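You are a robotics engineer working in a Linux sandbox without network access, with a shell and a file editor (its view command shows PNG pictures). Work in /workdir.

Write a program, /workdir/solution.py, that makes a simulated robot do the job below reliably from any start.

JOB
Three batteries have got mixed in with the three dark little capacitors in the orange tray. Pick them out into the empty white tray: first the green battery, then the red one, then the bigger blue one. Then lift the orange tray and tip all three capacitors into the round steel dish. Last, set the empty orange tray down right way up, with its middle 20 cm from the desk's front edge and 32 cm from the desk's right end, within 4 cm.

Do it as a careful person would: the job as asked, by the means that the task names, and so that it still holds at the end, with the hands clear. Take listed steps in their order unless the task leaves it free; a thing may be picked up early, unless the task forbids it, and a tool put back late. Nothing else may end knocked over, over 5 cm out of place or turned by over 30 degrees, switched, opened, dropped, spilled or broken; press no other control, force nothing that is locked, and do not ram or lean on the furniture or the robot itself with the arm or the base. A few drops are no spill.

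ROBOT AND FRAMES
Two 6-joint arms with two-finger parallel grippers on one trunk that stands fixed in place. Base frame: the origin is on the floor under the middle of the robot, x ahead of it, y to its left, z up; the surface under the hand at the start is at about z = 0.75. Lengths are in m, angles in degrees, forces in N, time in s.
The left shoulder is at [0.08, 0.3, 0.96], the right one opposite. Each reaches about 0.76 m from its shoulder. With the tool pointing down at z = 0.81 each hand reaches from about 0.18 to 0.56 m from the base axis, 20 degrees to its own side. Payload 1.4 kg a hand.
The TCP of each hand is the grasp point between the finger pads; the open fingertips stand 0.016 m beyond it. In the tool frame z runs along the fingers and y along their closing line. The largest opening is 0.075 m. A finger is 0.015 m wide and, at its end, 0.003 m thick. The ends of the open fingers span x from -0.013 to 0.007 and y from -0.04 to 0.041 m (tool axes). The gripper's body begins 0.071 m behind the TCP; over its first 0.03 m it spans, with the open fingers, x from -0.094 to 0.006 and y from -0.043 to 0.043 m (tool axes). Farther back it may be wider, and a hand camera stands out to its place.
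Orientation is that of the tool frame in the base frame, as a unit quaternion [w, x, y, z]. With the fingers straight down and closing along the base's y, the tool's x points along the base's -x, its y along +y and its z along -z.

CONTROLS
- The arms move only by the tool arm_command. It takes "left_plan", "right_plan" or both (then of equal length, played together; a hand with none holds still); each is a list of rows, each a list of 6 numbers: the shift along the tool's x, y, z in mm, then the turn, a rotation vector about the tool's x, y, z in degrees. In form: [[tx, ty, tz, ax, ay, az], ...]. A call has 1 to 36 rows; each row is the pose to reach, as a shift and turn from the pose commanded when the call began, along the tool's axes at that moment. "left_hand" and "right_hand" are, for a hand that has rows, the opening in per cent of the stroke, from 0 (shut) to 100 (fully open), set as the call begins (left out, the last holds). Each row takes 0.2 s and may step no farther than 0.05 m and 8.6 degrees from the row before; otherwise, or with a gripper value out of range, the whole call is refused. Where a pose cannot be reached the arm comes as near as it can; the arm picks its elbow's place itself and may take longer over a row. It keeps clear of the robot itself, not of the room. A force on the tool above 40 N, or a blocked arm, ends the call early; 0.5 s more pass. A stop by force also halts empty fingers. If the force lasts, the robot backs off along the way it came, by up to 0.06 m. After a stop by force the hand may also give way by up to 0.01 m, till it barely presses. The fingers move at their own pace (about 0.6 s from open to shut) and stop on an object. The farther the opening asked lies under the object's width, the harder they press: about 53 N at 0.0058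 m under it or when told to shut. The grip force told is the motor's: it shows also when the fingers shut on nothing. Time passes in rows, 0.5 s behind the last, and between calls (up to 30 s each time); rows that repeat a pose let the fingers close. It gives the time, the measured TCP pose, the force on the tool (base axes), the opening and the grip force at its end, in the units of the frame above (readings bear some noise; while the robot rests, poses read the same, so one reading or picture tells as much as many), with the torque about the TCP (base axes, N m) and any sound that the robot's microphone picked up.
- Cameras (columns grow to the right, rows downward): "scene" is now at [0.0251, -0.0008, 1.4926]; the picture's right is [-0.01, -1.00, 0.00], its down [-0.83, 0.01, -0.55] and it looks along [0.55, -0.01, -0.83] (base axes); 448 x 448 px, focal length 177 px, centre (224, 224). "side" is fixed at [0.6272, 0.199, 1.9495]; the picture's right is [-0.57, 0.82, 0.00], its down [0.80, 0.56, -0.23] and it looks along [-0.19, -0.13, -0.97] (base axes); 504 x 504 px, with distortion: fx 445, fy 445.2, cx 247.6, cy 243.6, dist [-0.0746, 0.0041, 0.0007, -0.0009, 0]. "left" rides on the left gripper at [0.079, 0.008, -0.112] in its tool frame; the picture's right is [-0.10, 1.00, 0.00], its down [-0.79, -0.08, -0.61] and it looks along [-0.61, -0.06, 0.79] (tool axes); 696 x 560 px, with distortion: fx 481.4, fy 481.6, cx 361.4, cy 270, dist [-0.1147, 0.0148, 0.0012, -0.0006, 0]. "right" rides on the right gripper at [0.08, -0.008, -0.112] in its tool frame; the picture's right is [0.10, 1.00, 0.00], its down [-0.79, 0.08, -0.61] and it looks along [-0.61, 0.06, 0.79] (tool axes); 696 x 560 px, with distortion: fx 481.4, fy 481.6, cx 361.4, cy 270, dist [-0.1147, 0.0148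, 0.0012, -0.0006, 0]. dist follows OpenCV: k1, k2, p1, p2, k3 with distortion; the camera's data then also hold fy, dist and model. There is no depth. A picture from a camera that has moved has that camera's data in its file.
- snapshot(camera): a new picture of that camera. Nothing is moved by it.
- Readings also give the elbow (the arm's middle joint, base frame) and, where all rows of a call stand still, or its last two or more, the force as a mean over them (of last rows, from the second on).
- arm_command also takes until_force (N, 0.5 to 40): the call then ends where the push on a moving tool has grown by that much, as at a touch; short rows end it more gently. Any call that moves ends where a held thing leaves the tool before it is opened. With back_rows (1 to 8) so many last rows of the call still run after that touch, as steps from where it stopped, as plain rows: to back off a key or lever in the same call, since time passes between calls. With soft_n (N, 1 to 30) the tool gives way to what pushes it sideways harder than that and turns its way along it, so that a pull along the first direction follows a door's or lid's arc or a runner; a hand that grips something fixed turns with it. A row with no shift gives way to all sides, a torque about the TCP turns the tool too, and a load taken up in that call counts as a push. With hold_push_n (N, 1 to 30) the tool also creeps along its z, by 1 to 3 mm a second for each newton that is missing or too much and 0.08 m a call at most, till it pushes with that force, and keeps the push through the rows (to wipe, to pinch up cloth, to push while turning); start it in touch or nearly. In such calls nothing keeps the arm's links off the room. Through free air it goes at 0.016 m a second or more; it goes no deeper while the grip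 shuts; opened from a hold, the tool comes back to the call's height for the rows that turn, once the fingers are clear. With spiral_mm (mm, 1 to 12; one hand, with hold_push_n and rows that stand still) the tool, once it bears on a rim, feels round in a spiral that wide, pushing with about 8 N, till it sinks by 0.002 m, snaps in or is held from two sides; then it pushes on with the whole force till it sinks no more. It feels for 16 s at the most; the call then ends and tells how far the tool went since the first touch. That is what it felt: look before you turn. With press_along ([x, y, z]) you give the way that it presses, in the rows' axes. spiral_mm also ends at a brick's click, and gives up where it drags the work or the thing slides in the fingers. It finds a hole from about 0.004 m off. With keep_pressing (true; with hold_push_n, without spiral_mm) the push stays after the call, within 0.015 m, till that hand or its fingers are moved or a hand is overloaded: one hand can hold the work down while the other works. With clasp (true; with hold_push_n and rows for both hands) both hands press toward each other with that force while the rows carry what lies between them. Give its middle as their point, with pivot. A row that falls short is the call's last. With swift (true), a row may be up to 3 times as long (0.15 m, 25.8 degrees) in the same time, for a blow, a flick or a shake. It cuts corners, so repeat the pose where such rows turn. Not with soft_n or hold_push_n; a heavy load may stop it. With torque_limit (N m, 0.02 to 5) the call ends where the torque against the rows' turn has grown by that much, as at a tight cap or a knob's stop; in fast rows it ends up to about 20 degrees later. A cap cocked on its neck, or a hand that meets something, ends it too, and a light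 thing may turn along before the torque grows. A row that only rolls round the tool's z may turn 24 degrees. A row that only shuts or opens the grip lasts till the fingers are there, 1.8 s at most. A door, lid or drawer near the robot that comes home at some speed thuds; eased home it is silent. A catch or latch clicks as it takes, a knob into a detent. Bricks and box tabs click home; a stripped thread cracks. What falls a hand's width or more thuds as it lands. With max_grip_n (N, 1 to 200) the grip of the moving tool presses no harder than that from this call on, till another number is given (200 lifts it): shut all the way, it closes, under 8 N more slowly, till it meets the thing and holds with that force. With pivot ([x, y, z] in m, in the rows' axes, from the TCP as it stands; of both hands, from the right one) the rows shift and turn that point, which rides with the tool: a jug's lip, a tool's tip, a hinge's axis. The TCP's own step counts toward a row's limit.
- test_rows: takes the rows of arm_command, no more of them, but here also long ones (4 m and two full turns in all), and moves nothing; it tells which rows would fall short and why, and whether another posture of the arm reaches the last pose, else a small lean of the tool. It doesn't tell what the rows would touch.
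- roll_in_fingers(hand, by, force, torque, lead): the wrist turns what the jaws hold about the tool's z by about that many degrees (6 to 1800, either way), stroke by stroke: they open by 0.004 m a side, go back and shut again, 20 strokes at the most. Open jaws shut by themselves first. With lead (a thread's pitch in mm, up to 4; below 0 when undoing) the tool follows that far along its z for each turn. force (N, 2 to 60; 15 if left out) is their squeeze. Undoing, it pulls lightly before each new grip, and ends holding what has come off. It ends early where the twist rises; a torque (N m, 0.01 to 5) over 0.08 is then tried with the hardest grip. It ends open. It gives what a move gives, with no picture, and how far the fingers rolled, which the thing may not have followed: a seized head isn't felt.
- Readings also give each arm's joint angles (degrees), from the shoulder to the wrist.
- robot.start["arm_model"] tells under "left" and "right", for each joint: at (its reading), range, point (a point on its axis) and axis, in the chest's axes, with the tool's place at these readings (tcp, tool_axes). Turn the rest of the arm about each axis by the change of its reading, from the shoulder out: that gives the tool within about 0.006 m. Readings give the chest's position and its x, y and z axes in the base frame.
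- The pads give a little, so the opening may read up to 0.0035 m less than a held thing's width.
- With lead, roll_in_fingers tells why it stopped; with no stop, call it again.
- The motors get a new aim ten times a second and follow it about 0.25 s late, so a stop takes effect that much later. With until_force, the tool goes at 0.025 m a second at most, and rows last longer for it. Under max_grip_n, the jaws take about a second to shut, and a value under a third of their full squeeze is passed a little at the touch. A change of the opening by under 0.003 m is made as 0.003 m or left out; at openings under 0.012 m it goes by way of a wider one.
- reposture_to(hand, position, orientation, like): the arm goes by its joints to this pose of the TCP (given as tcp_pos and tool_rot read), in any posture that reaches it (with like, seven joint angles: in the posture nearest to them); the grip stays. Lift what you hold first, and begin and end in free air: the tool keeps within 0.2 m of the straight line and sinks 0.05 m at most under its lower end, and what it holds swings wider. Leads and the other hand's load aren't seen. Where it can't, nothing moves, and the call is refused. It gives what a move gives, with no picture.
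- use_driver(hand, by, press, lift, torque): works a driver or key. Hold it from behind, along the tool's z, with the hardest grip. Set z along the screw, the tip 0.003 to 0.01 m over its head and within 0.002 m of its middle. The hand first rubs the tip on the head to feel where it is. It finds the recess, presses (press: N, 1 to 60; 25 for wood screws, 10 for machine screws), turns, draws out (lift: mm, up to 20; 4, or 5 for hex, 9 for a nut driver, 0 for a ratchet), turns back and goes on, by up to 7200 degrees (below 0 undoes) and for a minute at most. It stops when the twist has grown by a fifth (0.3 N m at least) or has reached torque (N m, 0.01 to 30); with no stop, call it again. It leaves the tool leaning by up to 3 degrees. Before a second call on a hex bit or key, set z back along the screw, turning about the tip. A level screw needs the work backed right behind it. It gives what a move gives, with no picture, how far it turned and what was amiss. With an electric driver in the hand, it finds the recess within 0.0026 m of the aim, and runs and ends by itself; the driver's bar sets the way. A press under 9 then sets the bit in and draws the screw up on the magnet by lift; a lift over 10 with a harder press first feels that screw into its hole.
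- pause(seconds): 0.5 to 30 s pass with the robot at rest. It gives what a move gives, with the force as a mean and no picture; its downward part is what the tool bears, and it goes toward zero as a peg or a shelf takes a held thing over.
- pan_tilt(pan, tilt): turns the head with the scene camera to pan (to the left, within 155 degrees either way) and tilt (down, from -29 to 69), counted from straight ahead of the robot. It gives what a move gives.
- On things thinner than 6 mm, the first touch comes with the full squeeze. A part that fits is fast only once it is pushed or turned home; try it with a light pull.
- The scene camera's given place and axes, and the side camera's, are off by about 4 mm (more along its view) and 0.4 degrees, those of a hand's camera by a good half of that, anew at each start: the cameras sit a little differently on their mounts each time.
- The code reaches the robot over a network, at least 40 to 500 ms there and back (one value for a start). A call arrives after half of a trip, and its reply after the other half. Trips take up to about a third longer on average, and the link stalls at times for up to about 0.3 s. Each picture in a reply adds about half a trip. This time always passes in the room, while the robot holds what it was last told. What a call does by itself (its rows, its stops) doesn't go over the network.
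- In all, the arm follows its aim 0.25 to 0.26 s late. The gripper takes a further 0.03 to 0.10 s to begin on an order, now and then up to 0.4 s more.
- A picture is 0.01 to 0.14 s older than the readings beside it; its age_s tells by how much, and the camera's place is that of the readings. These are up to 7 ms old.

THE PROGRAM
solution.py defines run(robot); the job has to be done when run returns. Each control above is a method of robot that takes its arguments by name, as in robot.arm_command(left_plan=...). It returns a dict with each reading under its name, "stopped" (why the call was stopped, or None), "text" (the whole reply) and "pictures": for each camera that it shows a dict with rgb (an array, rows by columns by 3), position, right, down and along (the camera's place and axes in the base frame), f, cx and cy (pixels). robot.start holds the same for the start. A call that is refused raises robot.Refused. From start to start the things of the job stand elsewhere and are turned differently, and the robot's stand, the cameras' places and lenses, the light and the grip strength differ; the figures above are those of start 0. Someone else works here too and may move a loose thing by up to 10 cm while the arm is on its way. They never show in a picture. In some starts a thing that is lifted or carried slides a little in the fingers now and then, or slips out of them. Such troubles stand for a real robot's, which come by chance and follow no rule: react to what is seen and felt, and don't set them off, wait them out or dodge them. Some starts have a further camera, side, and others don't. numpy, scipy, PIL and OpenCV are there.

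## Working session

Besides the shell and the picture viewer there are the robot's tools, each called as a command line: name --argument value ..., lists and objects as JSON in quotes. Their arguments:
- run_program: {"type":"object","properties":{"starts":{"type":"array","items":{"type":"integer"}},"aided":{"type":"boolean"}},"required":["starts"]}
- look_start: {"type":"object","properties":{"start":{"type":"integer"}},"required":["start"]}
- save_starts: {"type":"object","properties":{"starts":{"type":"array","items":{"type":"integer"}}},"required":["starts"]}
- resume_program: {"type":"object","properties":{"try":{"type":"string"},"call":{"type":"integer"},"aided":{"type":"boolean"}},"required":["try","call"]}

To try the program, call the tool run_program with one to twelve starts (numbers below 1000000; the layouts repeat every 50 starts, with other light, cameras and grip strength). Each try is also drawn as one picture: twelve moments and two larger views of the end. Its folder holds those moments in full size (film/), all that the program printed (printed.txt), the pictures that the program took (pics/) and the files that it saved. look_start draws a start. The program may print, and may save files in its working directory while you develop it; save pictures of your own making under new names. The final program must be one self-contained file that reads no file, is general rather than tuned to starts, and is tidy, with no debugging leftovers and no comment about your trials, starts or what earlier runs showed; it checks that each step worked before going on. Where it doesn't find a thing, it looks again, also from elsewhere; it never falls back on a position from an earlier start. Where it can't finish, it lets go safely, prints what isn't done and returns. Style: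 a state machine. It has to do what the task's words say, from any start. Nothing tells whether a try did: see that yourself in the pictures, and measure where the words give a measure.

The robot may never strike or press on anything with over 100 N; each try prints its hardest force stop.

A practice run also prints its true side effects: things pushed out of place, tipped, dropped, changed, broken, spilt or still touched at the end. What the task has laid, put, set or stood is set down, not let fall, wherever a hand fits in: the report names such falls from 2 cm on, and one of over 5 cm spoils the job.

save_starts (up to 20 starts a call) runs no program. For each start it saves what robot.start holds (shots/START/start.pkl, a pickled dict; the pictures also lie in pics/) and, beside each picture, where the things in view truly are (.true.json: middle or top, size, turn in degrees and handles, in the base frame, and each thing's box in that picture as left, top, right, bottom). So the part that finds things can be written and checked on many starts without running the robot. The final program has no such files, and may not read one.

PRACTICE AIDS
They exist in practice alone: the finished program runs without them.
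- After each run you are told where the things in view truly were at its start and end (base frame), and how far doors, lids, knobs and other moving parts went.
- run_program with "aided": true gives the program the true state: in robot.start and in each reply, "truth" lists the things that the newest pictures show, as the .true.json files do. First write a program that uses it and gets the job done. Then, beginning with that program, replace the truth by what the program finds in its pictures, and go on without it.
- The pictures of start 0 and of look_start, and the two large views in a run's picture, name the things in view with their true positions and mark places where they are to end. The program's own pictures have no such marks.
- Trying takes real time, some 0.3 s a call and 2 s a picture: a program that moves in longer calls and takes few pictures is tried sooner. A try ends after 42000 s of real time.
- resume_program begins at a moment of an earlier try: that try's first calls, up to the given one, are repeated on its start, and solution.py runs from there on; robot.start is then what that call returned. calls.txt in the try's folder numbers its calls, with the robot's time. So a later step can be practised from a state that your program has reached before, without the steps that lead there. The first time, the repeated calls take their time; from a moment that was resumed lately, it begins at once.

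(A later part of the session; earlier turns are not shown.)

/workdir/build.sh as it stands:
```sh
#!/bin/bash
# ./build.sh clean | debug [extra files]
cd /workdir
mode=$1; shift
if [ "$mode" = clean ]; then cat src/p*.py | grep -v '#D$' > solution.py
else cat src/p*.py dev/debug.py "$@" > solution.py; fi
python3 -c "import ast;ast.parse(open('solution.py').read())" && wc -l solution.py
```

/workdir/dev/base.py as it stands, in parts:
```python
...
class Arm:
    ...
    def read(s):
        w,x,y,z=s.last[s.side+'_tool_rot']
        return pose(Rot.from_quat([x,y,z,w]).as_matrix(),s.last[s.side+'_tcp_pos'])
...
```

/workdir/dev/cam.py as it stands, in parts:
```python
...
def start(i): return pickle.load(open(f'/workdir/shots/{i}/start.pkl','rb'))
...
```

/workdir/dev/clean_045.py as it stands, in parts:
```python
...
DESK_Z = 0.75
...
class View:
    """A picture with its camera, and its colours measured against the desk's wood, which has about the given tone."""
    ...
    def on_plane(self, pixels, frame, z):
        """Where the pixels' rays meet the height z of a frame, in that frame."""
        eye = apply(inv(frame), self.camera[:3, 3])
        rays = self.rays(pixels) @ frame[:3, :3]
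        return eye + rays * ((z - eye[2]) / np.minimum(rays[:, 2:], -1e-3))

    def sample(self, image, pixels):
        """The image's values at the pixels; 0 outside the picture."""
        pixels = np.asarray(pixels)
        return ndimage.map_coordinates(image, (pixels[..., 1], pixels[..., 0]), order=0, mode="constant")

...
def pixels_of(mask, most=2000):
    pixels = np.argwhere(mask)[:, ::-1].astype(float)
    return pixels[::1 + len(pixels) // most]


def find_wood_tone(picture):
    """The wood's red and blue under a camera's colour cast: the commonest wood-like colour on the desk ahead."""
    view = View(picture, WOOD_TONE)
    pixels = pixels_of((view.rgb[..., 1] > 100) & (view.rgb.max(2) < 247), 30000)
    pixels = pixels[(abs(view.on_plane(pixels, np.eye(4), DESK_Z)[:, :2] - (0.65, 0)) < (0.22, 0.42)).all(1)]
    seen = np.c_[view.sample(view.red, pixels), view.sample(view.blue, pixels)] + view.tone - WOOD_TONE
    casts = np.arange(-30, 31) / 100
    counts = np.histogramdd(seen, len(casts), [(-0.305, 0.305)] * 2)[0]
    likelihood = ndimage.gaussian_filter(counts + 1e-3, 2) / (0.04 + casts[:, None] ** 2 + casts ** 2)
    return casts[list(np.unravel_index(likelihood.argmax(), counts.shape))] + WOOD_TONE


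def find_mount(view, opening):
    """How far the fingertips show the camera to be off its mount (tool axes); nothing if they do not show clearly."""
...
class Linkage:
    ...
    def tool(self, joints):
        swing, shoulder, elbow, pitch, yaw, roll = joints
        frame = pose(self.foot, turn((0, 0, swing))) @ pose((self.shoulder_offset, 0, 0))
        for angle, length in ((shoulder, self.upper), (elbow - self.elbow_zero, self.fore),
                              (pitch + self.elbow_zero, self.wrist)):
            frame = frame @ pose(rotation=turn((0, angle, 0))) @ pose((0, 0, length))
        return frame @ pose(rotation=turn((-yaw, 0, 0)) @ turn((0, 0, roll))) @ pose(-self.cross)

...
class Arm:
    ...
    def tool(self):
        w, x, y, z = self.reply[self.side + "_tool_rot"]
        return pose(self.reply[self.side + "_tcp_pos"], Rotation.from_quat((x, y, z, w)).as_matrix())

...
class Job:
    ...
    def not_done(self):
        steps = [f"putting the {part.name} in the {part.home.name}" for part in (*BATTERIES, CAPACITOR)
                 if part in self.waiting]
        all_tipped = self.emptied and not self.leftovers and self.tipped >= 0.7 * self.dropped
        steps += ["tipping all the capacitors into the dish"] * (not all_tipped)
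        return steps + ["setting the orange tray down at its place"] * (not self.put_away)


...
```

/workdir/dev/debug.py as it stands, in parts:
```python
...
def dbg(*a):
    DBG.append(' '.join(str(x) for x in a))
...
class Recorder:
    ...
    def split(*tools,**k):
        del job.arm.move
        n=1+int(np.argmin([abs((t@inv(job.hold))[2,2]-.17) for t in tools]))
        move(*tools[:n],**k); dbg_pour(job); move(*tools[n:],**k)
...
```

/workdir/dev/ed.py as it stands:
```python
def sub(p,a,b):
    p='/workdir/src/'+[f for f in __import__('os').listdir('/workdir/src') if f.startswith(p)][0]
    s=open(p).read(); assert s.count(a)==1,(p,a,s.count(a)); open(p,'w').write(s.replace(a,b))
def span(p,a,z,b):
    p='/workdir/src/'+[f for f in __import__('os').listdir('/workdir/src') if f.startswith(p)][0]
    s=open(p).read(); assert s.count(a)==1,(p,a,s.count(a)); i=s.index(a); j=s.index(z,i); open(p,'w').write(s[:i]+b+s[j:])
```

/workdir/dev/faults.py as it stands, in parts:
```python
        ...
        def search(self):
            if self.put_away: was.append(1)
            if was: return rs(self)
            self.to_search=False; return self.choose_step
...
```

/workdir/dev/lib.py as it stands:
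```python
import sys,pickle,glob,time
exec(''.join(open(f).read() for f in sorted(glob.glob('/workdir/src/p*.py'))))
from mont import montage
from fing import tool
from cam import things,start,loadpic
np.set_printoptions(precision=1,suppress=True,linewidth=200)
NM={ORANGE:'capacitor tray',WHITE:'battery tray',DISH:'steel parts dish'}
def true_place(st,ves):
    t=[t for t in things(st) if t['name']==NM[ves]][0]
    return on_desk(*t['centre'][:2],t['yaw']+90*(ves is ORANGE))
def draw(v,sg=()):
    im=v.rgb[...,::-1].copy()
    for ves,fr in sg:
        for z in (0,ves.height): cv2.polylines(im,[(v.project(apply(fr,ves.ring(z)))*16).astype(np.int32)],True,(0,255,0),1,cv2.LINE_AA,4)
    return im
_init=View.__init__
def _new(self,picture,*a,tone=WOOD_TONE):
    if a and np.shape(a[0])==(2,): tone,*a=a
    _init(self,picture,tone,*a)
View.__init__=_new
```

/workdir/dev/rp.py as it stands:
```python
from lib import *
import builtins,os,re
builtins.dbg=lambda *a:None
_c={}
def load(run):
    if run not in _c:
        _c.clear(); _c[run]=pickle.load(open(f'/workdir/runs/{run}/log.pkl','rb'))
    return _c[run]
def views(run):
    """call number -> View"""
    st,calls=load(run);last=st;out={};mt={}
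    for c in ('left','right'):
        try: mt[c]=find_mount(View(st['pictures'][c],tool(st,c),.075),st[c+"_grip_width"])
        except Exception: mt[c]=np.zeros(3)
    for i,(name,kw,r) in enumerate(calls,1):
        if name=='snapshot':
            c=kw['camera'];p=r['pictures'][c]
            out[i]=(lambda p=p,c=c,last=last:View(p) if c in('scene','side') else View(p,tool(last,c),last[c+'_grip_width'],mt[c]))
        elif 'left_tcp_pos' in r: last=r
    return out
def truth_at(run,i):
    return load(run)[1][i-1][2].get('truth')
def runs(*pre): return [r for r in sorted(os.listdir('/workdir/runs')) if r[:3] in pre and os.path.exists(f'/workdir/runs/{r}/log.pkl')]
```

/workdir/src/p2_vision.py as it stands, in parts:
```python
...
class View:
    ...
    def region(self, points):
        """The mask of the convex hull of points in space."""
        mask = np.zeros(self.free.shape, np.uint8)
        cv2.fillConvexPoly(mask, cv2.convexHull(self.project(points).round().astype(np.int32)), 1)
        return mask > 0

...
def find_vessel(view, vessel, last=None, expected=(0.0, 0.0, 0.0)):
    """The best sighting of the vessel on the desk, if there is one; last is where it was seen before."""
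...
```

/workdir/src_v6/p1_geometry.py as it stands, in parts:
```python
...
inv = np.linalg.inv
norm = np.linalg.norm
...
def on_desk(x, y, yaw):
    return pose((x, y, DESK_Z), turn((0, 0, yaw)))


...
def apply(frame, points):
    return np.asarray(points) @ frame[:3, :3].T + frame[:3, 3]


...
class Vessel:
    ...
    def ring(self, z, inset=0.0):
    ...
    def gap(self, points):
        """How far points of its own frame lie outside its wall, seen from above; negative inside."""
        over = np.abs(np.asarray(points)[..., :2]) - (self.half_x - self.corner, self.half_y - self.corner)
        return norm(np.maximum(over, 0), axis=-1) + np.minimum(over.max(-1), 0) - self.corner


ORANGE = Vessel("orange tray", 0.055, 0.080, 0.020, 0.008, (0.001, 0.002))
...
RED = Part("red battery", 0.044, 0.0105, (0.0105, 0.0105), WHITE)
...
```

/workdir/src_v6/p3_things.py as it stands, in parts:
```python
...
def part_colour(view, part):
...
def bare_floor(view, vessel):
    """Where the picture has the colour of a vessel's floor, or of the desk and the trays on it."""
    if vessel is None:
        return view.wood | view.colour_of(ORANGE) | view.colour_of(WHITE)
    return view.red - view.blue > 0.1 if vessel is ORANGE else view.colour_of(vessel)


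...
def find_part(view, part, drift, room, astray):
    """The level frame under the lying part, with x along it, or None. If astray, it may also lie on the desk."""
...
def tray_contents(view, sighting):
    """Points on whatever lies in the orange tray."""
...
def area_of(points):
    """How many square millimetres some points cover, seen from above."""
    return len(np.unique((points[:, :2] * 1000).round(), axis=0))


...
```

```bash
cd /workdir && cat > dev/e2.py <<'E'
from ed import *
sub('p2','''    pixels = pixels_of((view.rgb[..., 1] > 100) & (view.rgb.max(2) < 247), 30000)
    pixels = pixels[(abs(view.on_plane(pixels, np.eye(4), DESK_Z)[:, :2] - (0.65, 0)) < (0.22, 0.42)).all(1)]
''','''    pixels = pixels_of(view.free, 80000)
    ahead = (abs(view.on_plane(pixels, np.eye(4), DESK_Z)[:, :2] - (0.65, 0)) < (0.22, 0.42)).all(1)
    pixels = pixels[ahead & view.sample((view.rgb[..., 1] > 100) & (view.rgb.max(2) < 247), pixels)]
''')
sub('p7','''        all_tipped = self.emptied and not self.leftovers and self.tipped >= 0.7 * self.dropped
        steps += ["tipping all the capacitors into the dish"] * (not all_tipped)
''','''        if self.leftovers or not self.emptied:
            steps.append("tipping all the capacitors into the dish")
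        elif self.tipped < 0.7 * self.dropped:
            steps.append("making sure that no capacitor was lost when the orange tray fell")
''')
E
dev/py e2.py && cat src/p5* && cat > dev/t20.py <<'E'
from rp import *
old={}; exec(open('/workdir/dev/clean_045.py').read(),old)
d=[];t0=time.time()
for i in sorted(map(int,os.listdir('/workdir/shots'))):
    s=start(i)
    for c in ('left','right','scene'):
        d.append(find_wood_tone(s['pictures'][c])-old['find_wood_tone'](s['pictures'][c]))
print(np.percentile(abs(np.array(d)).max(1)*100,(50,95,99,100)))
p=dict(s['pictures']['left'])
for val in (0,255):
    p['rgb']=np.full_like(p['rgb'],val); t=find_wood_tone(p); print(t*100,find_mount(View(p,t,tool(s,'left'),.075),.075))
E
dev/py t20.py
```

```text
# ---------------------------------------------------------------- planning with a small part

FINGER_REACH, FINGER_THICKNESS = 0.015, 0.004  # of the piece of a finger that is low enough to meet things
RELEASE = 0.012  # the fingers open by this much to let go


def plan_pinch(part, frame, obstacles):
    """Where the fingers have most room beside a lying part: the point between them, their opening, what is spare."""
    local = apply(inv(frame), obstacles)
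    choices = []
    for along in np.array((0, 0.15, -0.15, 0.3, -0.3)) * part.length:
        beside = local[abs(local[:, 0] - along) < FINGER_REACH, 1]
        gaps = np.array([np.min(side * beside[side * beside > 0], initial=1.0) for side in (1, -1)]) - part.diameter / 2
        spare = np.clip((gaps - FINGER_THICKNESS) / 2, -0.002, 0.008)
        choices.append((spare.min() - 0.15 * abs(along), along, *spare))
    _, along, left, right = max(choices)
    return (along, (left - right) / 2, 0), part.diameter + left + right, min(left, right)


def over_tray(frame, lean):
    return grip_pose(frame[:3, 3] + (0, 0, 0.045), 0, lean)


def pinch_choices(linkage, room, part, frame, point):
    """Tool poses that pinch a lying part at a point, their costs, and how comfortable each lean is over its tray."""
    skews = (0, 20, -20, 40, -40) if part is CAPACITOR else (0,)  # a capacitor is short enough to be taken askew
    skews, yaws, leans = np.array(list(itertools.product(skews, (0, 180), range(0, 51, 5)))).T
    tools = np.array([frame @ grip_pose(point, yaw, lean) for yaw, lean in zip(yaws + skews, leans)])
    over_home = ease(linkage, room, np.array([over_tray(room.places[part.home], lean) for lean in leans]))
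    return tools, (abs(leans - 20) + abs(skews)) / 60 + 0.6 * np.clip(1 - over_home, 0, 3), over_home


def slot_choices(room, part, hold, obstacles):
    """Tool poses that lay the held part in its tray, and their costs: free room counts most, then a tidy row."""
    fingers = rectangle(FINGER_REACH, (part.diameter + RELEASE) / 2 + FINGER_THICKNESS) + (hold[0, 3], 0, 0)
    footprint = np.vstack([part.outline, fingers])
    choices = np.array(list(itertools.product(np.arange(-3, 4) * 0.01, np.arange(-4, 5) * 0.011, range(-90, 91, 15))))
    middle = room.places[part.home][:3, 3] + (0, 0, TRAY_FLOOR)
    slots = np.array([pose(middle + (x, y, 0), turn((0, 0, yaw))) for x, y, yaw in choices])
    free = cKDTree(obstacles[:, :2]).query(balls_at(slots, footprint)[..., :2])[0].min(-1)
    in_row = (-0.01, {GREEN: 0.033, BLUE: -0.033}.get(part, 0.0))
    costs = norm(choices[:, :2] - in_row, axis=1) * 8 + abs(choices[:, 2]) / 150 - np.minimum(free, 0.008) * 250
    return slots @ hold, costs


# ---------------------------------------------------------------- planning with the tray

TRAY_BALLS = np.array([(x, y, z, 0.0) for z in (0, ORANGE.height)
                       for x in np.linspace(-1, 1, 5) * ORANGE.half_x for y in np.linspace(-1, 1, 7) * ORANGE.half_y
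                       if abs(x) == ORANGE.half_x or abs(y) == ORANGE.half_y])
POUR_ANGLES = np.array((46, 58, 70, 80, 90, 100, 108, 115, 120, 125))
LIP_HEIGHTS = np.array((34, 26, 19, 14, 11, 11, 11, 13, 15, 17)) / 1000  # over the dish's rim
SPARE_ANGLES = 2  # so many of the last ones need not be reached
POUR_YAWS = np.arange(0, 360, 7.5)


def wall_grips(leans, offsets):
    """Poses in the tray's frame in which the fingers pinch one of its walls, clear of the corners."""
    grips = []
    for lean, offset, yaw, side in itertools.product(leans, offsets, (0, 90, 180, 270), (1, -1)):
        along, across = (ORANGE.half_x, ORANGE.half_y)[::1 if yaw % 180 == 0 else -1]
        if offset + 0.018 + 0.016 * np.tan(np.radians(32 - lean)) < along and -offset + 0.028 < along:
            point = heading(yaw) * offset + heading(yaw + 90) * side * (across - TRAY_WALL / 2)
            grips.append(grip_pose((*point[:2], TRAY_FLOOR), yaw, lean))
    return np.array(grips)


def tray_load(hold):
    """Balls in the tool frame that cover the held tray."""
    return np.c_[apply(inv(hold), TRAY_BALLS[:, :3]), TRAY_BALLS[:, 3]]


def ease_to_take(linkage, room, tools):
    """How comfortable it is to be at tool poses with open fingers, and to go straight up from them."""
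    fingers = 0.8 + room_for(room, tools, TIP_BALLS, desk=False) / 0.012
    return np.min([ease(linkage, room, tools), fingers, linkage.margin(shifted(tools, z=0.05)) / 12], axis=0)


@dataclass
class Lip:
    """A place on the tray's rim, x outward, to tip things over; its merit, and which of the angles comes first."""
    frame: np.ndarray
    merit: float
    first: int

    def tipped_trays(self, dish):
        """Tray poses by angle and yaw that hold the lip level over the middle of the dish."""
        trays = np.array([pose((-0.008, 0, DISH.height + height), turn((0, angle, 0))) @ inv(self.frame)
                          for angle, height in zip(POUR_ANGLES, LIP_HEIGHTS)])
        return np.array([on_desk(*dish[:2, 3], yaw) for yaw in POUR_YAWS])[None] @ trays[self.first:, None]


def pouring_lips(contents):
    """The lips for contents given in the tray's frame. Over a long wall they roll out side by side and low, but
    they must lie close enough together for the dish. At a short wall they pile up and so fall farther."""
    low, high = np.percentile(contents[:, 1], (2, 98)) if len(contents) else (0.0, 0.0)
    long_walls = [Lip(pose((side * ORANGE.half_x, (low + high) / 2, ORANGE.height), turn((0, 0, yaw))), 1.0, 0)
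                  for side, yaw in ((1, 0), (-1, 180))]
    short_walls = [Lip(pose((0, side * ORANGE.half_y, ORANGE.height), turn((0, 0, 90 * side))), 0.5, 2)
                   for side in (1, -1)]
    return long_walls + short_walls if high - low < 0.12 else short_walls


def easiest_tipping(linkage, room, hold, trays):
    """The easiest way through the tipped trays: the comfort and the tray's pose at each angle."""
    tools = trays @ hold
    comfort = np.minimum(ease(linkage, room, tools), room_for(room, trays, TRAY_BALLS, ignore=(DISH,)) / 0.015)
    cost = np.exp(-3 * np.clip(comfort, -3, 1.5))
    cost[-SPARE_ANGLES:] = np.minimum(cost[-SPARE_ANGLES:], 0.8) / 4
    joints = linkage.joints(tools)
    swerve = abs(wrap(POUR_YAWS[:, None] - POUR_YAWS))
    links = [cost[row][:, None] + (abs(joints[row][:, None] - joints[row - 1]).max(-1) / 50) ** 4
             + swerve * 0.003 + 1e6 * (swerve > 16) for row in range(1, len(cost))]
    columns = cheapest_chain(cost[0], links)[1]
    rows = np.arange(len(cost))
    return comfort[rows, columns], trays[rows, columns]


def plan_pour(lips, linkage, room, hold):
    """How well the tray, held so, can be tipped into the dish over one of the lips, and the tool's poses for it."""
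    best = (-1.0, [])
    for lip in lips:
        trays = lip.tipped_trays(room.places[DISH])
        if best[0] >= 0.8 * lip.merit or linkage.margin(trays[:-SPARE_ANGLES] @ hold).max(1).min() < 2:
            continue
        comfort, trays = easiest_tipping(linkage, room, hold, trays)
        least = comfort[:-SPARE_ANGLES].min()
        worth = min(least, 0.8) * lip.merit
        if least > 0.15 and worth > best[0]:
            best = (worth, list(trays[:np.cumprod(comfort > 0.15).sum()] @ hold))
    return best


def spot_comfort(room, spots):
    """How well the tray can stand at level poses."""
    rims = balls_at(spots, TRAY_BALLS[:len(TRAY_BALLS) // 2])
    from_edge = apply(inv(room.desk), rims)[..., 0].min(-1)
    return np.minimum(room.clearance(rims, desk=False).min(-1), from_edge) / 0.02


def plan_put_away(linkage, room, hold):
    """How well the tray, held so, can be put at its goal, and its pose there."""
    nudges = [(0, 0)] + [heading(yaw)[:2] * reach for reach in (0.008, 0.015, 0.022) for yaw in range(0, 360, 45)]
    choices = np.array([(*nudge, yaw) for nudge in nudges for yaw in range(0, 360, 15)])
    spots = np.array([room.goal @ pose((x, y, 0), turn((0, 0, yaw))) for x, y, yaw in choices])
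    comfort = np.minimum(ease_to_take(linkage, room, spots @ hold), spot_comfort(room, spots))
    worth = np.minimum(comfort, 1) - norm(choices[:, :2], axis=1) * 20 - abs(wrap(choices[:, 2], 180)) / 300
    worth[comfort < 0.2] = -1
    return worth.max(), spots[worth.argmax()]


def free_spots(linkage, room, hold):
    """Level poses at which the tray, held so, can be set down, and the comfort of each."""
    spots = np.array([room.desk @ pose((depth, along, 0)) for depth in np.arange(0.07, 0.27, 0.02)
                      for along in np.arange(0.2, 1.0, 0.02)])
    spots = spots[room.clearance(spots[:, :3, 3], desk=False) > ORANGE.half_x + 0.01]
    turns = np.array([pose(rotation=turn((0, 0, yaw))) for yaw in range(0, 360, 15)])
    spots = (spots[:, None] @ turns).reshape(-1, 4, 4)
    spots = spots[linkage.margin(spots @ hold) > 3]
    comfort = np.minimum(ease_to_take(linkage, room, spots @ hold), spot_comfort(room, spots))
    return spots[comfort > 0.2], comfort[comfort > 0.2]


def plan_fetch(filler, spilt, linkage, room, hold):
    """How well the tray, held so, can be put within the filler's reach and clear of spilt parts, and where."""
    spots, comfort = free_spots(linkage, room.sparing(spilt), hold)
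    if not len(spots):
        return -1.0, None
    worth = np.minimum(comfort, ease(filler, room, np.array([over_tray(spot, 30) for spot in spots])))
    return worth.max(), spots[worth.argmax()]


@dataclass
class Purpose:
    """What the tray is taken for: the grips to choose from, what judges them, and the worth that is good enough."""
    grips: np.ndarray
    plan: object
    enough: float

    def best_grip(self, linkage, room, contents):
        """The worth of the first good grip on the standing tray, or else of the best, and that grip."""
        tools, around = room.places[ORANGE] @ self.grips, room.without(ORANGE)
        comforts = ease_to_take(linkage, around, tools)
        tips = tools[:, :3, 3] + 0.012 * tools[:, :3, 2]
        awkward = tips[:, 2] > DESK_Z + 0.04  # at the raised end of a leaning tray
        if len(contents):
            awkward |= cKDTree(contents[:, :2]).query(tips[:, :2])[0] < 0.02
        comforts[awkward] = np.minimum(comforts[awkward], 0.2)
        best = (-1.0, None)
        for grip, comfort in zip(self.grips, comforts):
            if comfort > max(best[0], 0.15):
                worth = min(comfort, self.plan(linkage, around, grip)[0])
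                if worth > best[0]:
                    best = (worth, grip)
                if worth > self.enough:
                    break
        return best

    def stopover(self, giver, takers, room, hold):
        """Where an arm can set the tray down so that it can be taken again for this purpose."""
        spots, comfort = free_spots(giver, room, hold)
        if not len(spots):
            raise Trouble("there is no room to set the tray down")
        onward = np.full(len(spots), -1.0)
        for taker, grip in itertools.product(takers, self.grips):
            tools = spots @ grip
            near = taker.margin(tools) > 3
            if near.any():
                worth = np.minimum(ease_to_take(taker, room, tools[near]), 2 * self.plan(taker, room, grip)[0] + 0.3)
                onward[near] = np.maximum(onward[near], worth)
        worth = np.minimum(np.minimum(comfort, onward), 1.8) + 0.05 * np.minimum(comfort, 2)
        return spots[(worth - 0.2 * norm(spots[:, :2, 3] - room.goal[:2, 3], axis=1)).argmax()]


POURING_GRIPS = wall_grips((40, 45, 35, -30, -20), (0.0, -0.025, 0.015))
PUTTING_AWAY = Purpose(wall_grips((20, 35, 0, -20), (0.0, -0.025, 0.025)), plan_put_away, 0.95)
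SHIFTING = Purpose(PUTTING_AWAY.grips, lambda *_: (1.0, None), 0.95)
[0. 0. 1. 4.]
[ 11. -30.] [0. 0. 0.]
[ 11. -30.] [0. 0. 0.]
```

```bash
cd /workdir && cat > dev/t20.py <<'E'
from rp import *
old={}; exec(open('/workdir/dev/clean_045.py').read(),old)
for i in sorted(map(int,os.listdir('/workdir/shots'))):
    s=start(i)
    for c in ('left','right','scene'):
        p=s['pictures'][c]; a,b=find_wood_tone(p),old['find_wood_tone'](p)
        if abs(a-b).max()>.015:
            t=None if c=='scene' else tool(s,c)
            print(i,c,a*100,b*100,np.array(View(p,a,t,.075).tone)*100,np.array(View(p,b,t,.075).tone)*100,np.percentile(p['rgb'].max(2),99))
E
dev/py t20.py; cat dev/debug.py | head -80; ./build.sh debug
```

```text
4 scene [ 11. -27.] [  8. -23.] [  9.4 -25. ] [  9.3 -24.9] 249.0


import pickle, time
np.set_printoptions(precision=1, suppress=True, linewidth=200)
DBG = []
CALLS = []
def dbg(*a):
    DBG.append(' '.join(str(x) for x in a))
def dbg_move(arm, n):
    r, t = arm.reply, arm.tool
    dbg(f"  #{len(CALLS)} {arm.side[0]} n{n} t{r['clock']} aim{arm.aim[:3,3]*1e3} lag{(t[:3,3]-arm.aim[:3,3])*1e3} {turn_vector(t[:3,:3]@arm.aim[:3,:3].T)} w{arm.opening*1e3:.1f} F{np.array(r[arm.side+'_wrist_force'])} m{arm.linkage.margin(arm.aim):.0f}", r['stopped'] or '')
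class Recorder:
    def __init__(s, robot):
        s.r = robot; s.start = robot.start; s.Refused = robot.Refused; s.truth = robot.start.get('truth')
    def __getattr__(s, name):
        def call(**kw):
            reply = getattr(s.r, name)(**kw)
            CALLS.append((name, kw, reply))
            if reply.get('truth'): s.truth = reply['truth']
            if name == 'snapshot': dbg(f"  #{len(CALLS)} snap", kw['camera'])
            return reply
        return call
def dbg_truth(robot, *names):
    for t in robot.truth or []:
        if t['name'] in names: dbg('    TRUE', t['name'], np.array(t['centre'])*1e3, t['yaw'], t['tilt'])
def dbg_sight(job, vessel, g):
    name={ORANGE:'capacitor tray',WHITE:'battery tray',DISH:'steel parts dish'}[vessel]
    t=[(np.array(t['centre'])*1e3,t['yaw'],t['tilt']) for t in job.robot.truth or [] if t['name']==name]
    dbg("   sight", vessel.name, g and f"{g.level[:2,3]*1e3} yaw {yaw_of(g.level):.1f} {'' if is_level(g.level) else f'LEAN {g.level[:3,2]*100} z{g.level[2,3]*1e3:.0f} '}s{g.score:.2f} d{g.doubt*1e3:.1f} e{g.errors*(1,1,1e3)}", 'TRUE', *(t[0] if t else ()))
def dbg_parts(job, seen):
    t=[f"{np.array(t['centre'])*1e3}{t['yaw']:.0f}" for t in job.robot.truth or [] if t['name'] in ('small battery','aa battery')]
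    dbg("   parts", *[f"{p.name[0]}{job.lying[p][:2,3]*1e3}{yaw_of(job.lying[p]):.0f}" for p in seen], 'TRUE', *t)
def dbg_pour(job):
    if job.robot.truth:
        job.robot.snapshot(camera='scene'); T=job.robot.truth
        tr=[t for t in T if t['name']=='capacitor tray']; d=[t for t in T if t['name']=='steel parts dish']
        if d: job.true_dish=d[0]
        if not tr or not hasattr(job,'true_dish'): return
        plan=job.arm.aim@inv(job.hold); c=apply(plan,(0,0,.01)); F=turn((0,0,bearing(plan[:3,2]))); D=np.array((*job.true_dish['centre'][:2],.75))
        e=((tr[0]['centre']-D)-(c-job.room.places[DISH][:3,3]))@F
        dbg("   POURERR",job.arm.side[0],e*1e3,'tilt',tr[0]['tilt'],round(np.degrees(np.arccos(plan[2,2]))),'gap',round(tr[0]['foot_top_z'][0]*1e3-792),'dish',D[:2]*1e3,'lag',((job.arm.tool-job.arm.aim)[:3,3]@F)*1e3,'err',job.arm.errors*(1,1,1e3),
            'caps',*[np.r_[((np.array(t['centre'])-D)@F)*1e3].round() for t in T if t['name']=='capacitor'])
def dbg_half(job):
    if not job.robot.truth: return
    dbg_pour(job)
    move=job.arm.move
    def split(*tools,**k):
        del job.arm.move
        n=1+int(np.argmin([abs((t@inv(job.hold))[2,2]-.17) for t in tools]))
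        move(*tools[:n],**k); dbg_pour(job); move(*tools[n:],**k)
    job.arm.move=split
def dbg_save(robot):
    open('dbg.txt', 'w').write('\n'.join(DBG) + '\n')
    pickle.dump((robot.start, CALLS), open('log.pkl', 'wb'))
_run = run
def run(robot):
    robot = Recorder(robot)
    try:
        (globals().get('experiment') or _run)(robot)
    finally:
        dbg_save(robot)
1805 solution.py
```

run_program --starts '[186]'

```text
start 186: the program ran to its end; ended at 404 s after 243 calls; force stops 0; side effects: none; picture: runs/048_start186/film.png
truly, at the start (base frame, m): small battery middle [0.505, 0.14, 0.759], turned 0.0 degrees; battery tray middle [0.507, 0.327, 0.758], turned 50.0 degrees; small battery middle [0.505, 0.1, 0.759], turned 0.0 degrees; aa battery middle [0.505, 0.06, 0.761], turned 0.0 degrees; capacitor tray middle [0.52, 0.1, 0.76], turned -90.0 degrees; steel parts dish middle [0.472, -0.097, 0.771], turned -15.0 degrees; capacitor middle [0.555, 0.149, 0.759], turned -90.0 degrees; capacitor middle [0.558, 0.109, 0.758], turned -90.0 degrees; capacitor middle [0.555, 0.064, 0.76], turned -90.0 degrees; bare desk strip top [0.48, -0.03, 0.75], turned -90.0 degrees; glass fuse middle [0.692, -0.302, 0.757], turned -98.0 degrees; power resistor middle [0.686, -0.408, 0.758], turned -84.0 degrees; blown fuse middle [0.732, -0.304, 0.757], turned -88.0 degrees; parts tray middle [0.735, -0.37, 0.758], turned -92.0 degrees; power resistor middle [0.73, -0.41, 0.758], turned -89.0 degrees; plastic jug middle [0.584, 0.637, 0.818], turned -10.0 degrees
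truly, at the end (base frame, m): small battery middle [0.502, 0.359, 0.759], turned 0.0 degrees; battery tray middle [0.507, 0.327, 0.758], turned 50.0 degrees; small battery middle [0.513, 0.326, 0.759], turned 0.0 degrees; aa battery middle [0.515, 0.295, 0.761], turned 1.0 degrees; capacitor tray middle [0.541, -0.283, 0.76], turned -91.0 degrees; steel parts dish middle [0.472, -0.097, 0.771], turned -15.0 degrees; capacitor middle [0.439, -0.107, 0.769], turned 33.0 degrees; capacitor middle [0.477, -0.102, 0.768], turned -90.0 degrees; capacitor middle [0.459, -0.13, 0.77], turned -147.0 degrees; bare desk strip top [0.48, -0.03, 0.75], turned -90.0 degrees; plastic jug middle [0.584, 0.637, 0.818], turned -10.0 degrees
truly, parts that move: computer power button slides from 0 (shut) to 2 (open) mm: -0 at the start, -0 to -0 on the way, -0 at the end
off goal [-11.1   1.1]
The job is done.
```

```bash
cd /workdir && grep -v '^  #' runs/048_start186/dbg.txt | cut -c1-170
```

```text
SURVEY
room [ 544.7 -284.5] [array([513.4, 100.5]), array([499.3, 327. ]), array([463.3, -95.4])] specks []
LOCATE green battery
   sight orange tray [522.6  98.2] yaw -0.6 s0.96 d1.6 e[-0.6  0.9  2.6] TRUE
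   parts b[510.4  59.1]-3 g[507.1 137.8]-1 r[501.2  98.7]173 TRUE
PICK green battery
   sight orange tray [522.   99.4] yaw -0.1 s0.96 d0.7 e[-0.5  0.   1.6] TRUE
   parts b[512.7  60.3]-4 g[506.1 138.9]0 r[498.6 100.9]-5 TRUE
   pinch [13.2  0.   0. ] 26.5 8.0
   miss [ 0.4  0.4 -0.6]
   in hand 0.27
PLACE green battery
   sight white tray [507.6 328.4] yaw 49.8 s0.98 d1.0 e[ 0.  -0.3  1.1] TRUE
   parts r[562.2 178.3]134 TRUE
   miss [ 0.2 -0.2  1.7]
   parts g[505.3 359.2]0 r[553.5 182. ]150 TRUE
LOCATE red battery
   sight orange tray [521.6  97.9] yaw -0.3 s0.98 d1.2 e[-0.5  0.4  2.6] TRUE
   parts b[511.9  59.8]-4 r[498.8  99.1]174 TRUE
PICK red battery
   sight orange tray [521.3  98.7] yaw 0.1 s0.90 d0.7 e[-0.4 -0.   1.8] TRUE
   parts r[497.5  99.5]-2 TRUE
   pinch [ 0. -4.  0.] 18.6 0.1
   miss [-0.7 -0.1 -0.1]
   in hand 0.1
PLACE red battery
   sight white tray [508.  326.8] yaw 49.8 s0.99 d1.3 e[ 0.1 -0.4  1.6] TRUE
   parts g[504.8 358.4]0 TRUE
   miss [ 1.1  0.6 -0.3]
   parts g[505.4 358.8]0 r[515.8 326.5]0 TRUE
LOCATE blue battery
   sight orange tray [522.1  97.8] yaw -0.5 s0.98 d1.3 e[-0.6  0.5  2.9] TRUE
   parts b[511.3  59.5]-4 TRUE
PICK blue battery
   sight orange tray [521.1  95.4] yaw -179.9 s0.93 d0.7 e[-0.2 -0.2  1.6] TRUE
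   parts b[513.   57.9]-2 r[549.6 168.9]-1 TRUE
   pinch [-15.   -2.8   0. ] 25.0 2.5
   miss [ 3.3 -1.6  0.2]
   in hand 0.2
PLACE blue battery
   sight white tray [507.9 327.2] yaw 49.7 s0.96 d1.6 e[-0.  -0.3  1.8] TRUE
   parts g[505.3 358.9]0 r[516.5 327.1]1 TRUE
   miss [ 3.2 -0.4  0.4]
   parts b[520.3 295.2]-2 g[505.1 357.3]1 r[515.5 325.2]0 TRUE
TAKE TRAY
   grip left 0.4 (array([53.5, -9.2, 20.1]), array([ 0. ,  6.4, -7.7]))
   grip right 0.2 (array([ 9.2, 78.5, 20.1]), array([-6.4,  0. , -7.7]))
   sight steel dish [ 472.3 -103.3] yaw 37.8 s0.98 d0.8 e[-0.6 -1.   0.9] TRUE
   sight orange tray [521.3  98.5] yaw -0.6 s0.97 d1.1 e[-0.6  0.3  3.1] TRUE
   span [-78.2 -75.2  81.1  82.9]
   grip left 0.4 (array([53.5, -9.2, 20.1]), array([ 0. ,  6.4, -7.7]))
   sight orange tray [518.9  99.4] yaw 179.8 s0.96 d2.6 e[-0.4  0.6  3.2] TRUE
   miss [ 0.8 -1.  -1.7]
   held 0.98 [-0.2 -0.5  4. ] [ 0.4 -0.6 -1.3]
POUR
   dish wood 0.0
   pour 0.4 8
   dish wood 0.0
   tipped 1541 1541
SET DOWN
   spot False [476.5  75.9] -90
   held 0.98 [-0.9  1.   2.5] [-1.1 -0.4  0.6]
   miss [ 3.3 -1.3 -0.1]
CHECK TRAY
   sight orange tray [480.7  75.4] yaw 88.6 s0.99 d2.0 e[-0.3  0.9  2.6] TRUE
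   contents 944
SEARCH
   sight steel dish [ 473.1 -101.5] yaw 49.5 s0.97 d1.0 e[-1.1 -1.   1. ] TRUE
   parts TRUE
SURVEY
room [ 544.7 -284.5] [array([507.9, 327.2]), array([ 473.1, -101.5]), array([480.7,  75.4])] specks []
TAKE TRAY
   grip left 0.2 (array([-53.5,  -9.2,  20.1]), array([ 0. ,  6.4, -7.7]))
   grip right 0.2 (array([-53.5,  -9.2,  20.1]), array([ 0. ,  6.4, -7.7]))
   sight steel dish [ 472.7 -102.4] yaw 49.8 s0.98 d0.7 e[-1.  -1.   0.6] TRUE
   sight orange tray [480.3  75.3] yaw 88.4 s0.99 d1.1 e[-0.7  0.3  4.2] TRUE
   span [-71.7 -68.4  82.6  87.5]
   grip left 0.2 (array([-53.5,  -9.2,  20.1]), array([ 0. ,  6.4, -7.7]))
   sight orange tray [481.7  75.8] yaw 88.5 s0.96 d2.4 e[-0.4  0.1  2.9] TRUE
   miss [ 3.9 -0.8 -0.9]
   held 0.97 [-1.2 -0.4  2.8] [-0.2 -1.3 -0.3]
POUR
   dish wood 0.0
   pour 0.4 7
   dish wood 0.0
   tipped 2396 855
SET DOWN
   spot False [476.5  75.9] -90
   held 0.99 [1.  0.2 2.5] [-0.3 -0.3  0.3]
   miss [ 4.4 -1.9  0.1]
CHECK TRAY
   sight orange tray [480.7  72.2] yaw 88.7 s0.97 d2.0 e[-0.2  1.   2.8] TRUE
   contents 869
SEARCH
   sight steel dish [ 473.3 -102. ] yaw 50.6 s0.99 d1.0 e[-1.1 -0.9  0.3] TRUE
   parts TRUE
SURVEY
room [ 544.7 -284.5] [array([507.9, 327.2]), array([ 473.3, -102. ]), array([480.7,  72.2])] specks []
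TAKE TRAY
   grip left 0.2 (array([-53.5,  -9.2,  20.1]), array([ 0. ,  6.4, -7.7]))
   grip right 0.2 (array([-53.5,  -9.2,  20.1]), array([ 0. ,  6.4, -7.7]))
   sight steel dish [ 472.3 -102.7] yaw 42.6 s0.98 d0.7 e[-1.1 -1.2  0.4] TRUE
   sight orange tray [480.6  73.5] yaw 88.7 s0.97 d1.1 e[-0.6  0.2  3.2] TRUE
   span [-71.3 -67.5  84.5  88.9]
   grip left 0.2 (array([-53.5,  -9.2,  20.1]), array([ 0. ,  6.4, -7.7]))
   sight orange tray [483.2  75.1] yaw 88.4 s0.99 d2.5 e[-0.5  0.3  2.7] TRUE
   miss [ 2.4 -1.1 -1. ]
   held 0.98 [-2.6 -0.2  4.8] [-0.1 -1.9 -0.5]
POUR
   dish wood 0.0
   pour 0.4 7
   dish wood 0.0
   tipped 3302 906
SET DOWN
   spot False [536.5  75.6] -105
   held 0.97 [ 0.3 -0.2 -1.3] [-0.   0.   0.5]
   miss [ 4.6 -0.7  0.3]
CHECK TRAY
   sight orange tray [541.   72.3] yaw 74.2 s0.99 d1.6 e[-0.1  0.5  3.1] TRUE
   contents 817
SEARCH
   sight steel dish [ 473.5 -101.2] yaw 45.2 s0.96 d1.1 e[-1.2 -0.6  1.5] TRUE
   parts TRUE
SURVEY
room [ 544.7 -284.5] [array([507.9, 327.2]), array([ 473.5, -101.2]), array([541. ,  72.3])] specks []
TAKE TRAY
   grip left 0.2 (array([-53.5,  -9.2,  20.1]), array([ 0. ,  6.4, -7.7]))
   grip right 0.2 (array([53.5, -9.2, 20.1]), array([ 0. ,  6.4, -7.7]))
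   sight steel dish [ 472.1 -102.5] yaw 41.7 s0.98 d0.8 e[-1.2 -0.8  1.2] TRUE
   sight orange tray [541.3  73.1] yaw 74.4 s1.00 d1.3 e[-0.4  0.   3.2] TRUE
   span [-71.6 -69.7  84.4  87.4]
   grip left 0.2 (array([-53.5,  -9.2,  20.1]), array([ 0. ,  6.4, -7.7]))
   sight orange tray [541.4  74.1] yaw 74.2 s0.99 d2.5 e[ 0.1 -0.3  3.4] TRUE
   miss [ 2.8 -0.7 -0.9]
   held 0.97 [-0.3 -0.4  2.2] [-0.1 -1.6 -0.5]
POUR
   dish wood 0.001
   pour 0.4 7
   dish wood 0.0
   tipped 4164 862
SET DOWN
   spot False [476.5  75.9] -90
   held 0.96 [-0.1  0.2 -0.9] [-0.5  0.   0.5]
   miss [ 2.4 -1.4 -0.6]
CHECK TRAY
   sight orange tray [479.9  71.7] yaw 88.9 s0.99 d2.1 e[-0.   0.8  2.7] TRUE
   contents 730
SEARCH
   sight steel dish [ 473.4 -101.5] yaw 44.1 s0.98 d1.0 e[-0.9 -0.7  1.3] TRUE
   parts TRUE
SURVEY
room [ 544.7 -284.5] [array([507.9, 327.2]), array([ 473.4, -101.5]), array([479.9,  71.7])] specks []
TAKE TRAY
   grip right 1.0 (array([  6. , -78.5,  21.1]), array([-3.4,  0. , -9.4]))
   sight orange tray [483.3  72.7] yaw -89.9 s1.00 d1.4 e[-1.1  2.1 -1.4] TRUE
   span 0
   grip right 1.0 (array([53.5, -6. , 21.1]), array([ 0. ,  3.4, -9.4]))
   sight orange tray [484.6  70.1] yaw 90.0 s1.00 d2.1 e[-0.9  2.7 -0.9] TRUE
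   miss [0.1 0.5 1.1]
   held 1.0 [-1.4  1.   5.3] [ 0.1 -1.  -0.2]
SET DOWN
   spot True [ 544.7 -284.5] 180
   held 0.8 [ 1.  -1.9  1. ] [ 0.3 -5.9  0.5]
   miss [ 0.8 -0.1  4.3]
CHECK TRAY
   sight orange tray [ 540.5 -279.2] yaw 179.9 s1.00 d2.8 e[ 0.3  2.4 -3.2] TRUE
   contents 0
SEARCH
SURVEY
room [ 544.7 -284.5] [array([507.9, 327.2]), array([ 473.4, -101.5]), array([ 540.5, -279.2])] specks []
SURVEY
room [ 544.7 -284.5] [array([507.9, 327.2]), array([ 473.4, -101.5]), array([ 540.5, -279.2])] specks []
```

```bash
cd /workdir && grep -n -B1 -E 'contents|r\[5[456]' runs/048_start186/dbg.txt | grep -v '^--' | cut -c1-80 | head -20; grep -E 'snap left|contents|parts|span|in hand' runs/048_start186/dbg.txt | tr -s ' ' | cut -c1-14 | tr '\n' ';' | cut -c1-1500; cat > dev/t21.py <<'E'
from rp import *
run='048_start186'; st,calls=load(run); V=views(run)
G=sys.modules['lib'].__dict__
def lin(v): v=v/255; return np.where(v<.04045,v/12.92,((v+.055)/1.055)**2.4)
def enc(l): return 255*np.where(l<.0031308,l*12.92,1.055*np.maximum(l,1e-9)**(1/2.4)-.055)
def mk(kind,blur,chroma=0):
    def f(rgb):
        top=max(np.percentile(rgb[::3,::3].max(2),99),1.)
        if top>170: return rgb
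        a=cv2.GaussianBlur(rgb.astype(np.float32),(0,0),blur)
        if kind=='pow': o=190*(a/top)**.75
        elif kind=='srgb': o=enc(lin(a)*lin(np.array(190.))/lin(np.array(top)))
        elif kind=='ped': o=(a+14)*204/(top+14)-14
        o=o.astype(np.float32)
        if chroma:
            y=o.mean(2,keepdims=True)+1; s=cv2.GaussianBlur(o,(0,0),chroma); o=s*y/(s.mean(2,keepdims=True)+1)
        return o.clip(0,255).astype(np.uint8)
    return f
L=[i for i in V if calls[i-1][1]['camera']=='left']
lines=open(f'/workdir/runs/{run}/dbg.txt').read().split('\n')
empty=[int(re.search(r'#(\d+)',lines[k-2])[1]) for k,l in enumerate(lines) if 'contents' in l and 'snap left' in lines[k-2]]
print(empty)
if __name__=='__main__':
  for name,f in dict(pow1=mk('pow',1),srgb1=mk('srgb',1),ped1=mk('ped',1),srgb15=mk('srgb',1.5),ped15=mk('ped',1.5),srgbc=mk('srgb',1,2),pedc=mk('ped',1,2)).items():
    G['brightened']=f; out=[]
    for i in empty:
        v=V[i](); s=find_vessel(v,ORANGE); m=v.region(apply(s.frame,ORANGE.ring(.004,.01)))&v.free
        out.append(area_of(tray_contents(v,s)))
    print(name,out,np.array(v.tone)*100,'red',np.percentile(v.red[m],(1,50,99))*100,'blue',np.percentile(v.blue[m],(1,50,99))*100,np.median(v.light[m]).round(2))
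  for run in runs('044')[:4]:
    st,calls=load(run); V=views(run); i=[i for i in V if calls[i-1][1]['camera']=='left'][0]
    v=V[i](); s=find_vessel(v,ORANGE); m=v.region(apply(s.frame,ORANGE.ring(.004,.01)))&v.free&(v.red-v.blue>.3)&~part_colour(v,RED)
    print(run,np.array(v.tone)*100,'red',np.percentile(v.red[m],(10,50,90))*100,'blue',np.percentile(v.blue[m],(10,50,90))*100,np.median(v.light[m]).round(2))
E
dev/py t21.py
```

```text
33-   sight white tray [507.6 328.4] yaw 49.8 s0.98 d1.0 e[ 0.  -0.3  1.1] TRUE
34:   parts r[562.2 178.3]134 TRUE
41-  #26 snap left
42:   parts g[505.3 359.2]0 r[553.5 182. ]150 TRUE
88-   sight orange tray [521.1  95.4] yaw -179.9 s0.93 d0.7 e[-0.2 -0.2  1.6] TR
89:   parts b[513.   57.9]-2 r[549.6 168.9]-1 TRUE
172-   sight orange tray [480.7  75.4] yaw 88.6 s0.99 d2.0 e[-0.3  0.9  2.6] TRU
173:   contents 944
234-   sight orange tray [480.7  72.2] yaw 88.7 s0.97 d2.0 e[-0.2  1.   2.8] TRU
235:   contents 869
297-   sight orange tray [541.   72.3] yaw 74.2 s0.99 d1.6 e[-0.1  0.5  3.1] TRU
298:   contents 817
360-   sight orange tray [479.9  71.7] yaw 88.9 s0.99 d2.1 e[-0.   0.8  2.7] TRU
361:   contents 730
406-   sight orange tray [ 540.5 -279.2] yaw 179.9 s1.00 d2.8 e[ 0.3  2.4 -3.2] 
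407:   contents 0
 #5 snap left; parts b[510.4; #7 snap left; parts b[512.7; #18 snap left; in hand 0.27; #20 snap left; parts r[562.2; #26 snap left; parts g[505.3; #28 snap left; parts b[511.9; #30 snap left; parts r[497.5; #41 snap left; in hand 0.1; #43 snap left; parts g[504.8; #49 snap left; parts g[505.4; #51 snap left; parts b[511.3; #53 snap left; parts b[513. ; #66 snap left; in hand 0.2; #68 snap left; parts g[505.3; #74 snap left; parts b[520.3; #76 snap left; #78 snap left; span [-78.2 -; #80 snap left; #92 snap left; #100 snap lef; #107 snap lef; contents 944; #109 snap lef; parts TRUE; #113 snap lef; #115 snap lef; span [-71.7 -; #117 snap lef; #127 snap lef; #135 snap lef; #142 snap lef; contents 869; #144 snap lef; parts TRUE; #148 snap lef; #150 snap lef; span [-71.3 -; #152 snap lef; #163 snap lef; #171 snap lef; #178 snap lef; contents 817; #180 snap lef; parts TRUE; #184 snap lef; #186 snap lef; span [-71.6 -; #188 snap lef; #199 snap lef; #207 snap lef; #214 snap lef; contents 730; #216 snap lef; parts TRUE; span 0; contents 0;
[107, 142, 178, 214]
pow1 [880, 781, 768, 642] [ 11.9 -31.7] red [38.8 52.8 71.1] blue [-49.8 -21.8  -0.9] 0.41
srgb1 [557, 455, 262, 280] [ 12.2 -30.2] red [26.9 35.9 47.6] blue [-36.   -9.4   4.8] 0.59
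ped1 [1798, 1793, 1733, 1556] [ 12.2 -29.7] red [16.4 33.8 41.9] blue [-4.1  5.  19.1] 0.6
srgb15 [469, 406, 200, 257] [ 12.2 -30.2] red [27.3 35.8 45.6] blue [-30.6  -9.2   3.3] 0.59
ped15 [1813, 1778, 1705, 1539] [ 12.2 -29.7] red [16.9 33.7 41.3] blue [-3.5  5.  18.3] 0.6
srgbc [328, 245, 143, 193] [ 12.3 -30.4] red [27.9 35.8 44.1] blue [-26.6  -9.2   1.4] 0.59
pedc [1815, 1793, 1687, 1486] [ 12.3 -29.7] red [17.6 33.6 40.7] blue [-3.   4.9 17.7] 0.6
044_start172 [ 12.  -29.1] red [30.3 34.  39.1] blue [-16.3  -7.6  -2. ] 0.51
044_start173 [ 13.9 -29.7] red [29.9 33.7 38.8] blue [-16.   -7.8  -2.2] 0.55
044_start174 [ 14.4 -32.3] red [30.4 34.8 41.1] blue [-19.   -8.6  -2.6] 0.42
044_start175 [ 12.4 -29.1] red [30.1 33.6 39.1] blue [-16.3  -6.9  -1.9] 0.5
```

```bash
cd /workdir && cat > dev/t22.py <<'E'
from t21 import *
G['brightened']=mk('srgb',1,2); t=[]
for i in (107,178,78):
    v=V[i](); s=find_vessel(v,ORANGE); op=v.region(apply(s.frame,ORANGE.ring(ORANGE.height,.002)))
    im=v.rgb[...,::-1].copy(); m=im.copy(); m[op&v.free&~bare_floor(v,ORANGE)]=(0,255,0); m[op&v.free&part_colour(v,RED)]=(255,0,0)
    y,x=np.argwhere(op).mean(0).astype(int); w=np.s_[max(y-130,0):max(y-130,0)+260,x-200:x+200]
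    t.append(np.vstack([im[w],m[w]]))
    raw=calls[i-1][2]['pictures']['left']['rgb']; bad=op&v.free&part_colour(v,RED); print(raw[bad].mean(0) if bad.any() else None, raw[op&v.free].mean(0))
cv2.imwrite('m1.png',np.hstack(t))
E
dev/py t22.py
```

```text
[107, 142, 178, 214]
[3.  0.6 0.7] [12.4  4.7  2.2]
[2.5 0.4 0.5] [14.8  6.   2.9]
[2.6 0.5 0.6] [12.   4.9  2.6]
```

View /workdir/dev/m1.png

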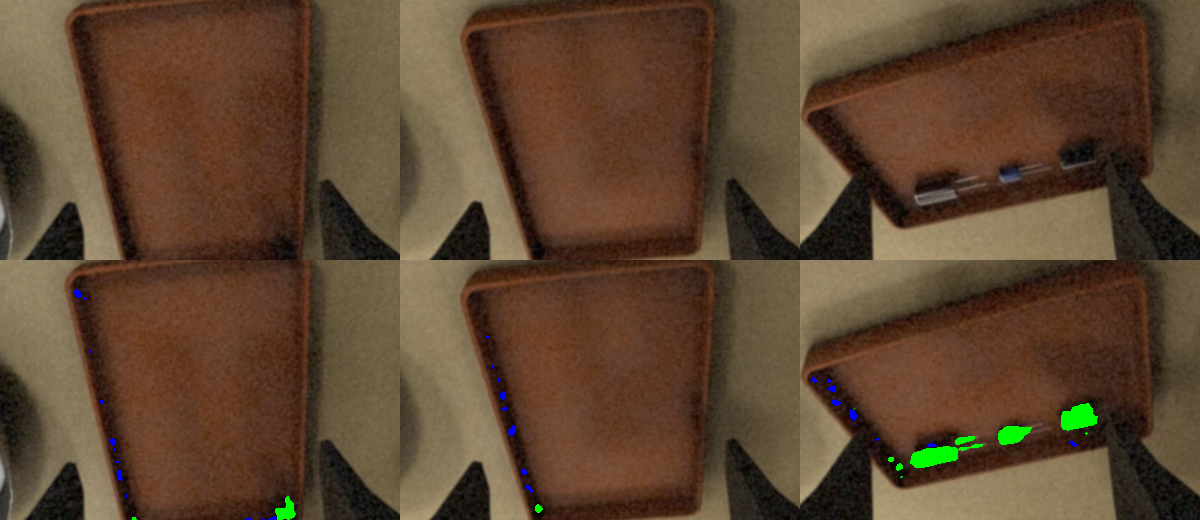

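```bash
cd /workdir && cat > dev/t23.py <<'E'
from t21 import *
LV=np.arange(256); LI=np.where(LV<=10,LV/3294.6,((LV+14)/269)**2.4)
def mk2(b1,b2,lo,hi,chroma,bias=0):
    def f(rgb):
        top=max(np.percentile(rgb[::3,::3].max(2),99),1.)
        if top>170: return rgb
        fine,coarse=(cv2.GaussianBlur(rgb.astype(np.float32),(0,0),b) for b in (b1,b2))
        if chroma: a=coarse*(fine.mean(2,keepdims=True)+1)/(coarse.mean(2,keepdims=True)+1)
        else: a=coarse+np.clip((coarse.max(2,keepdims=True)-lo)/(hi-lo),0,1)*(fine-coarse)
        a=a-bias
        return np.interp(np.interp(a,LV,LI)*LI[190]/LI[int(top)],LI,LV).astype(np.uint8)
    return f
class R:
    def __init__(s,f): s.f=f
    def holder_of(s,p): return ORANGE if ORANGE.gap(apply(inv(s.f),(p[0],p[1],DESK_Z)))<0 else None
    def floor_at(s,p): return DESK_Z+.004
if __name__=='__main__':
  for name,f in dict(s1=mk2(1,1,0,1,0),a=mk2(1,4,4,12,0),b=mk2(1,6,5,10,0),c=mk2(1,3,0,1,1),d=mk2(1,4,4,12,0,-.7),e=mk2(1,3,0,1,1,-.7)).items():
    G['brightened']=f; out=[]
    for i in empty+[78]:
        v=V[i](); s=find_vessel(v,ORANGE); out.append(area_of(tray_contents(v,s)))
    room=R(on_desk(.521,.099,0)); reds=[]
    for i in [i for i in L if i<81]:
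        v=V[i](); fr=find_part(v,RED,np.eye(4),room,False); reds.append('-' if fr is None else 'R' if norm(fr[:2,3]-(.503,.1))<.015 else 'x')
    print(name,out,''.join(reds))
E
dev/py t23.py
```

```text
[107, 142, 178, 214]
s1 [554, 455, 264, 279, 1300] RRR--RR-----------
a [119, 0, 0, 3, 1233] RRR--RR-----------
b [57, 6, 0, 5, 1269] RRR--RR-----------
c [164, 51, 20, 37, 1260] RRR--RR-----------
d [588, 490, 86, 251, 1404] RRR--RR-----------
e [819, 699, 124, 371, 1522] RRR--RR-----------
```

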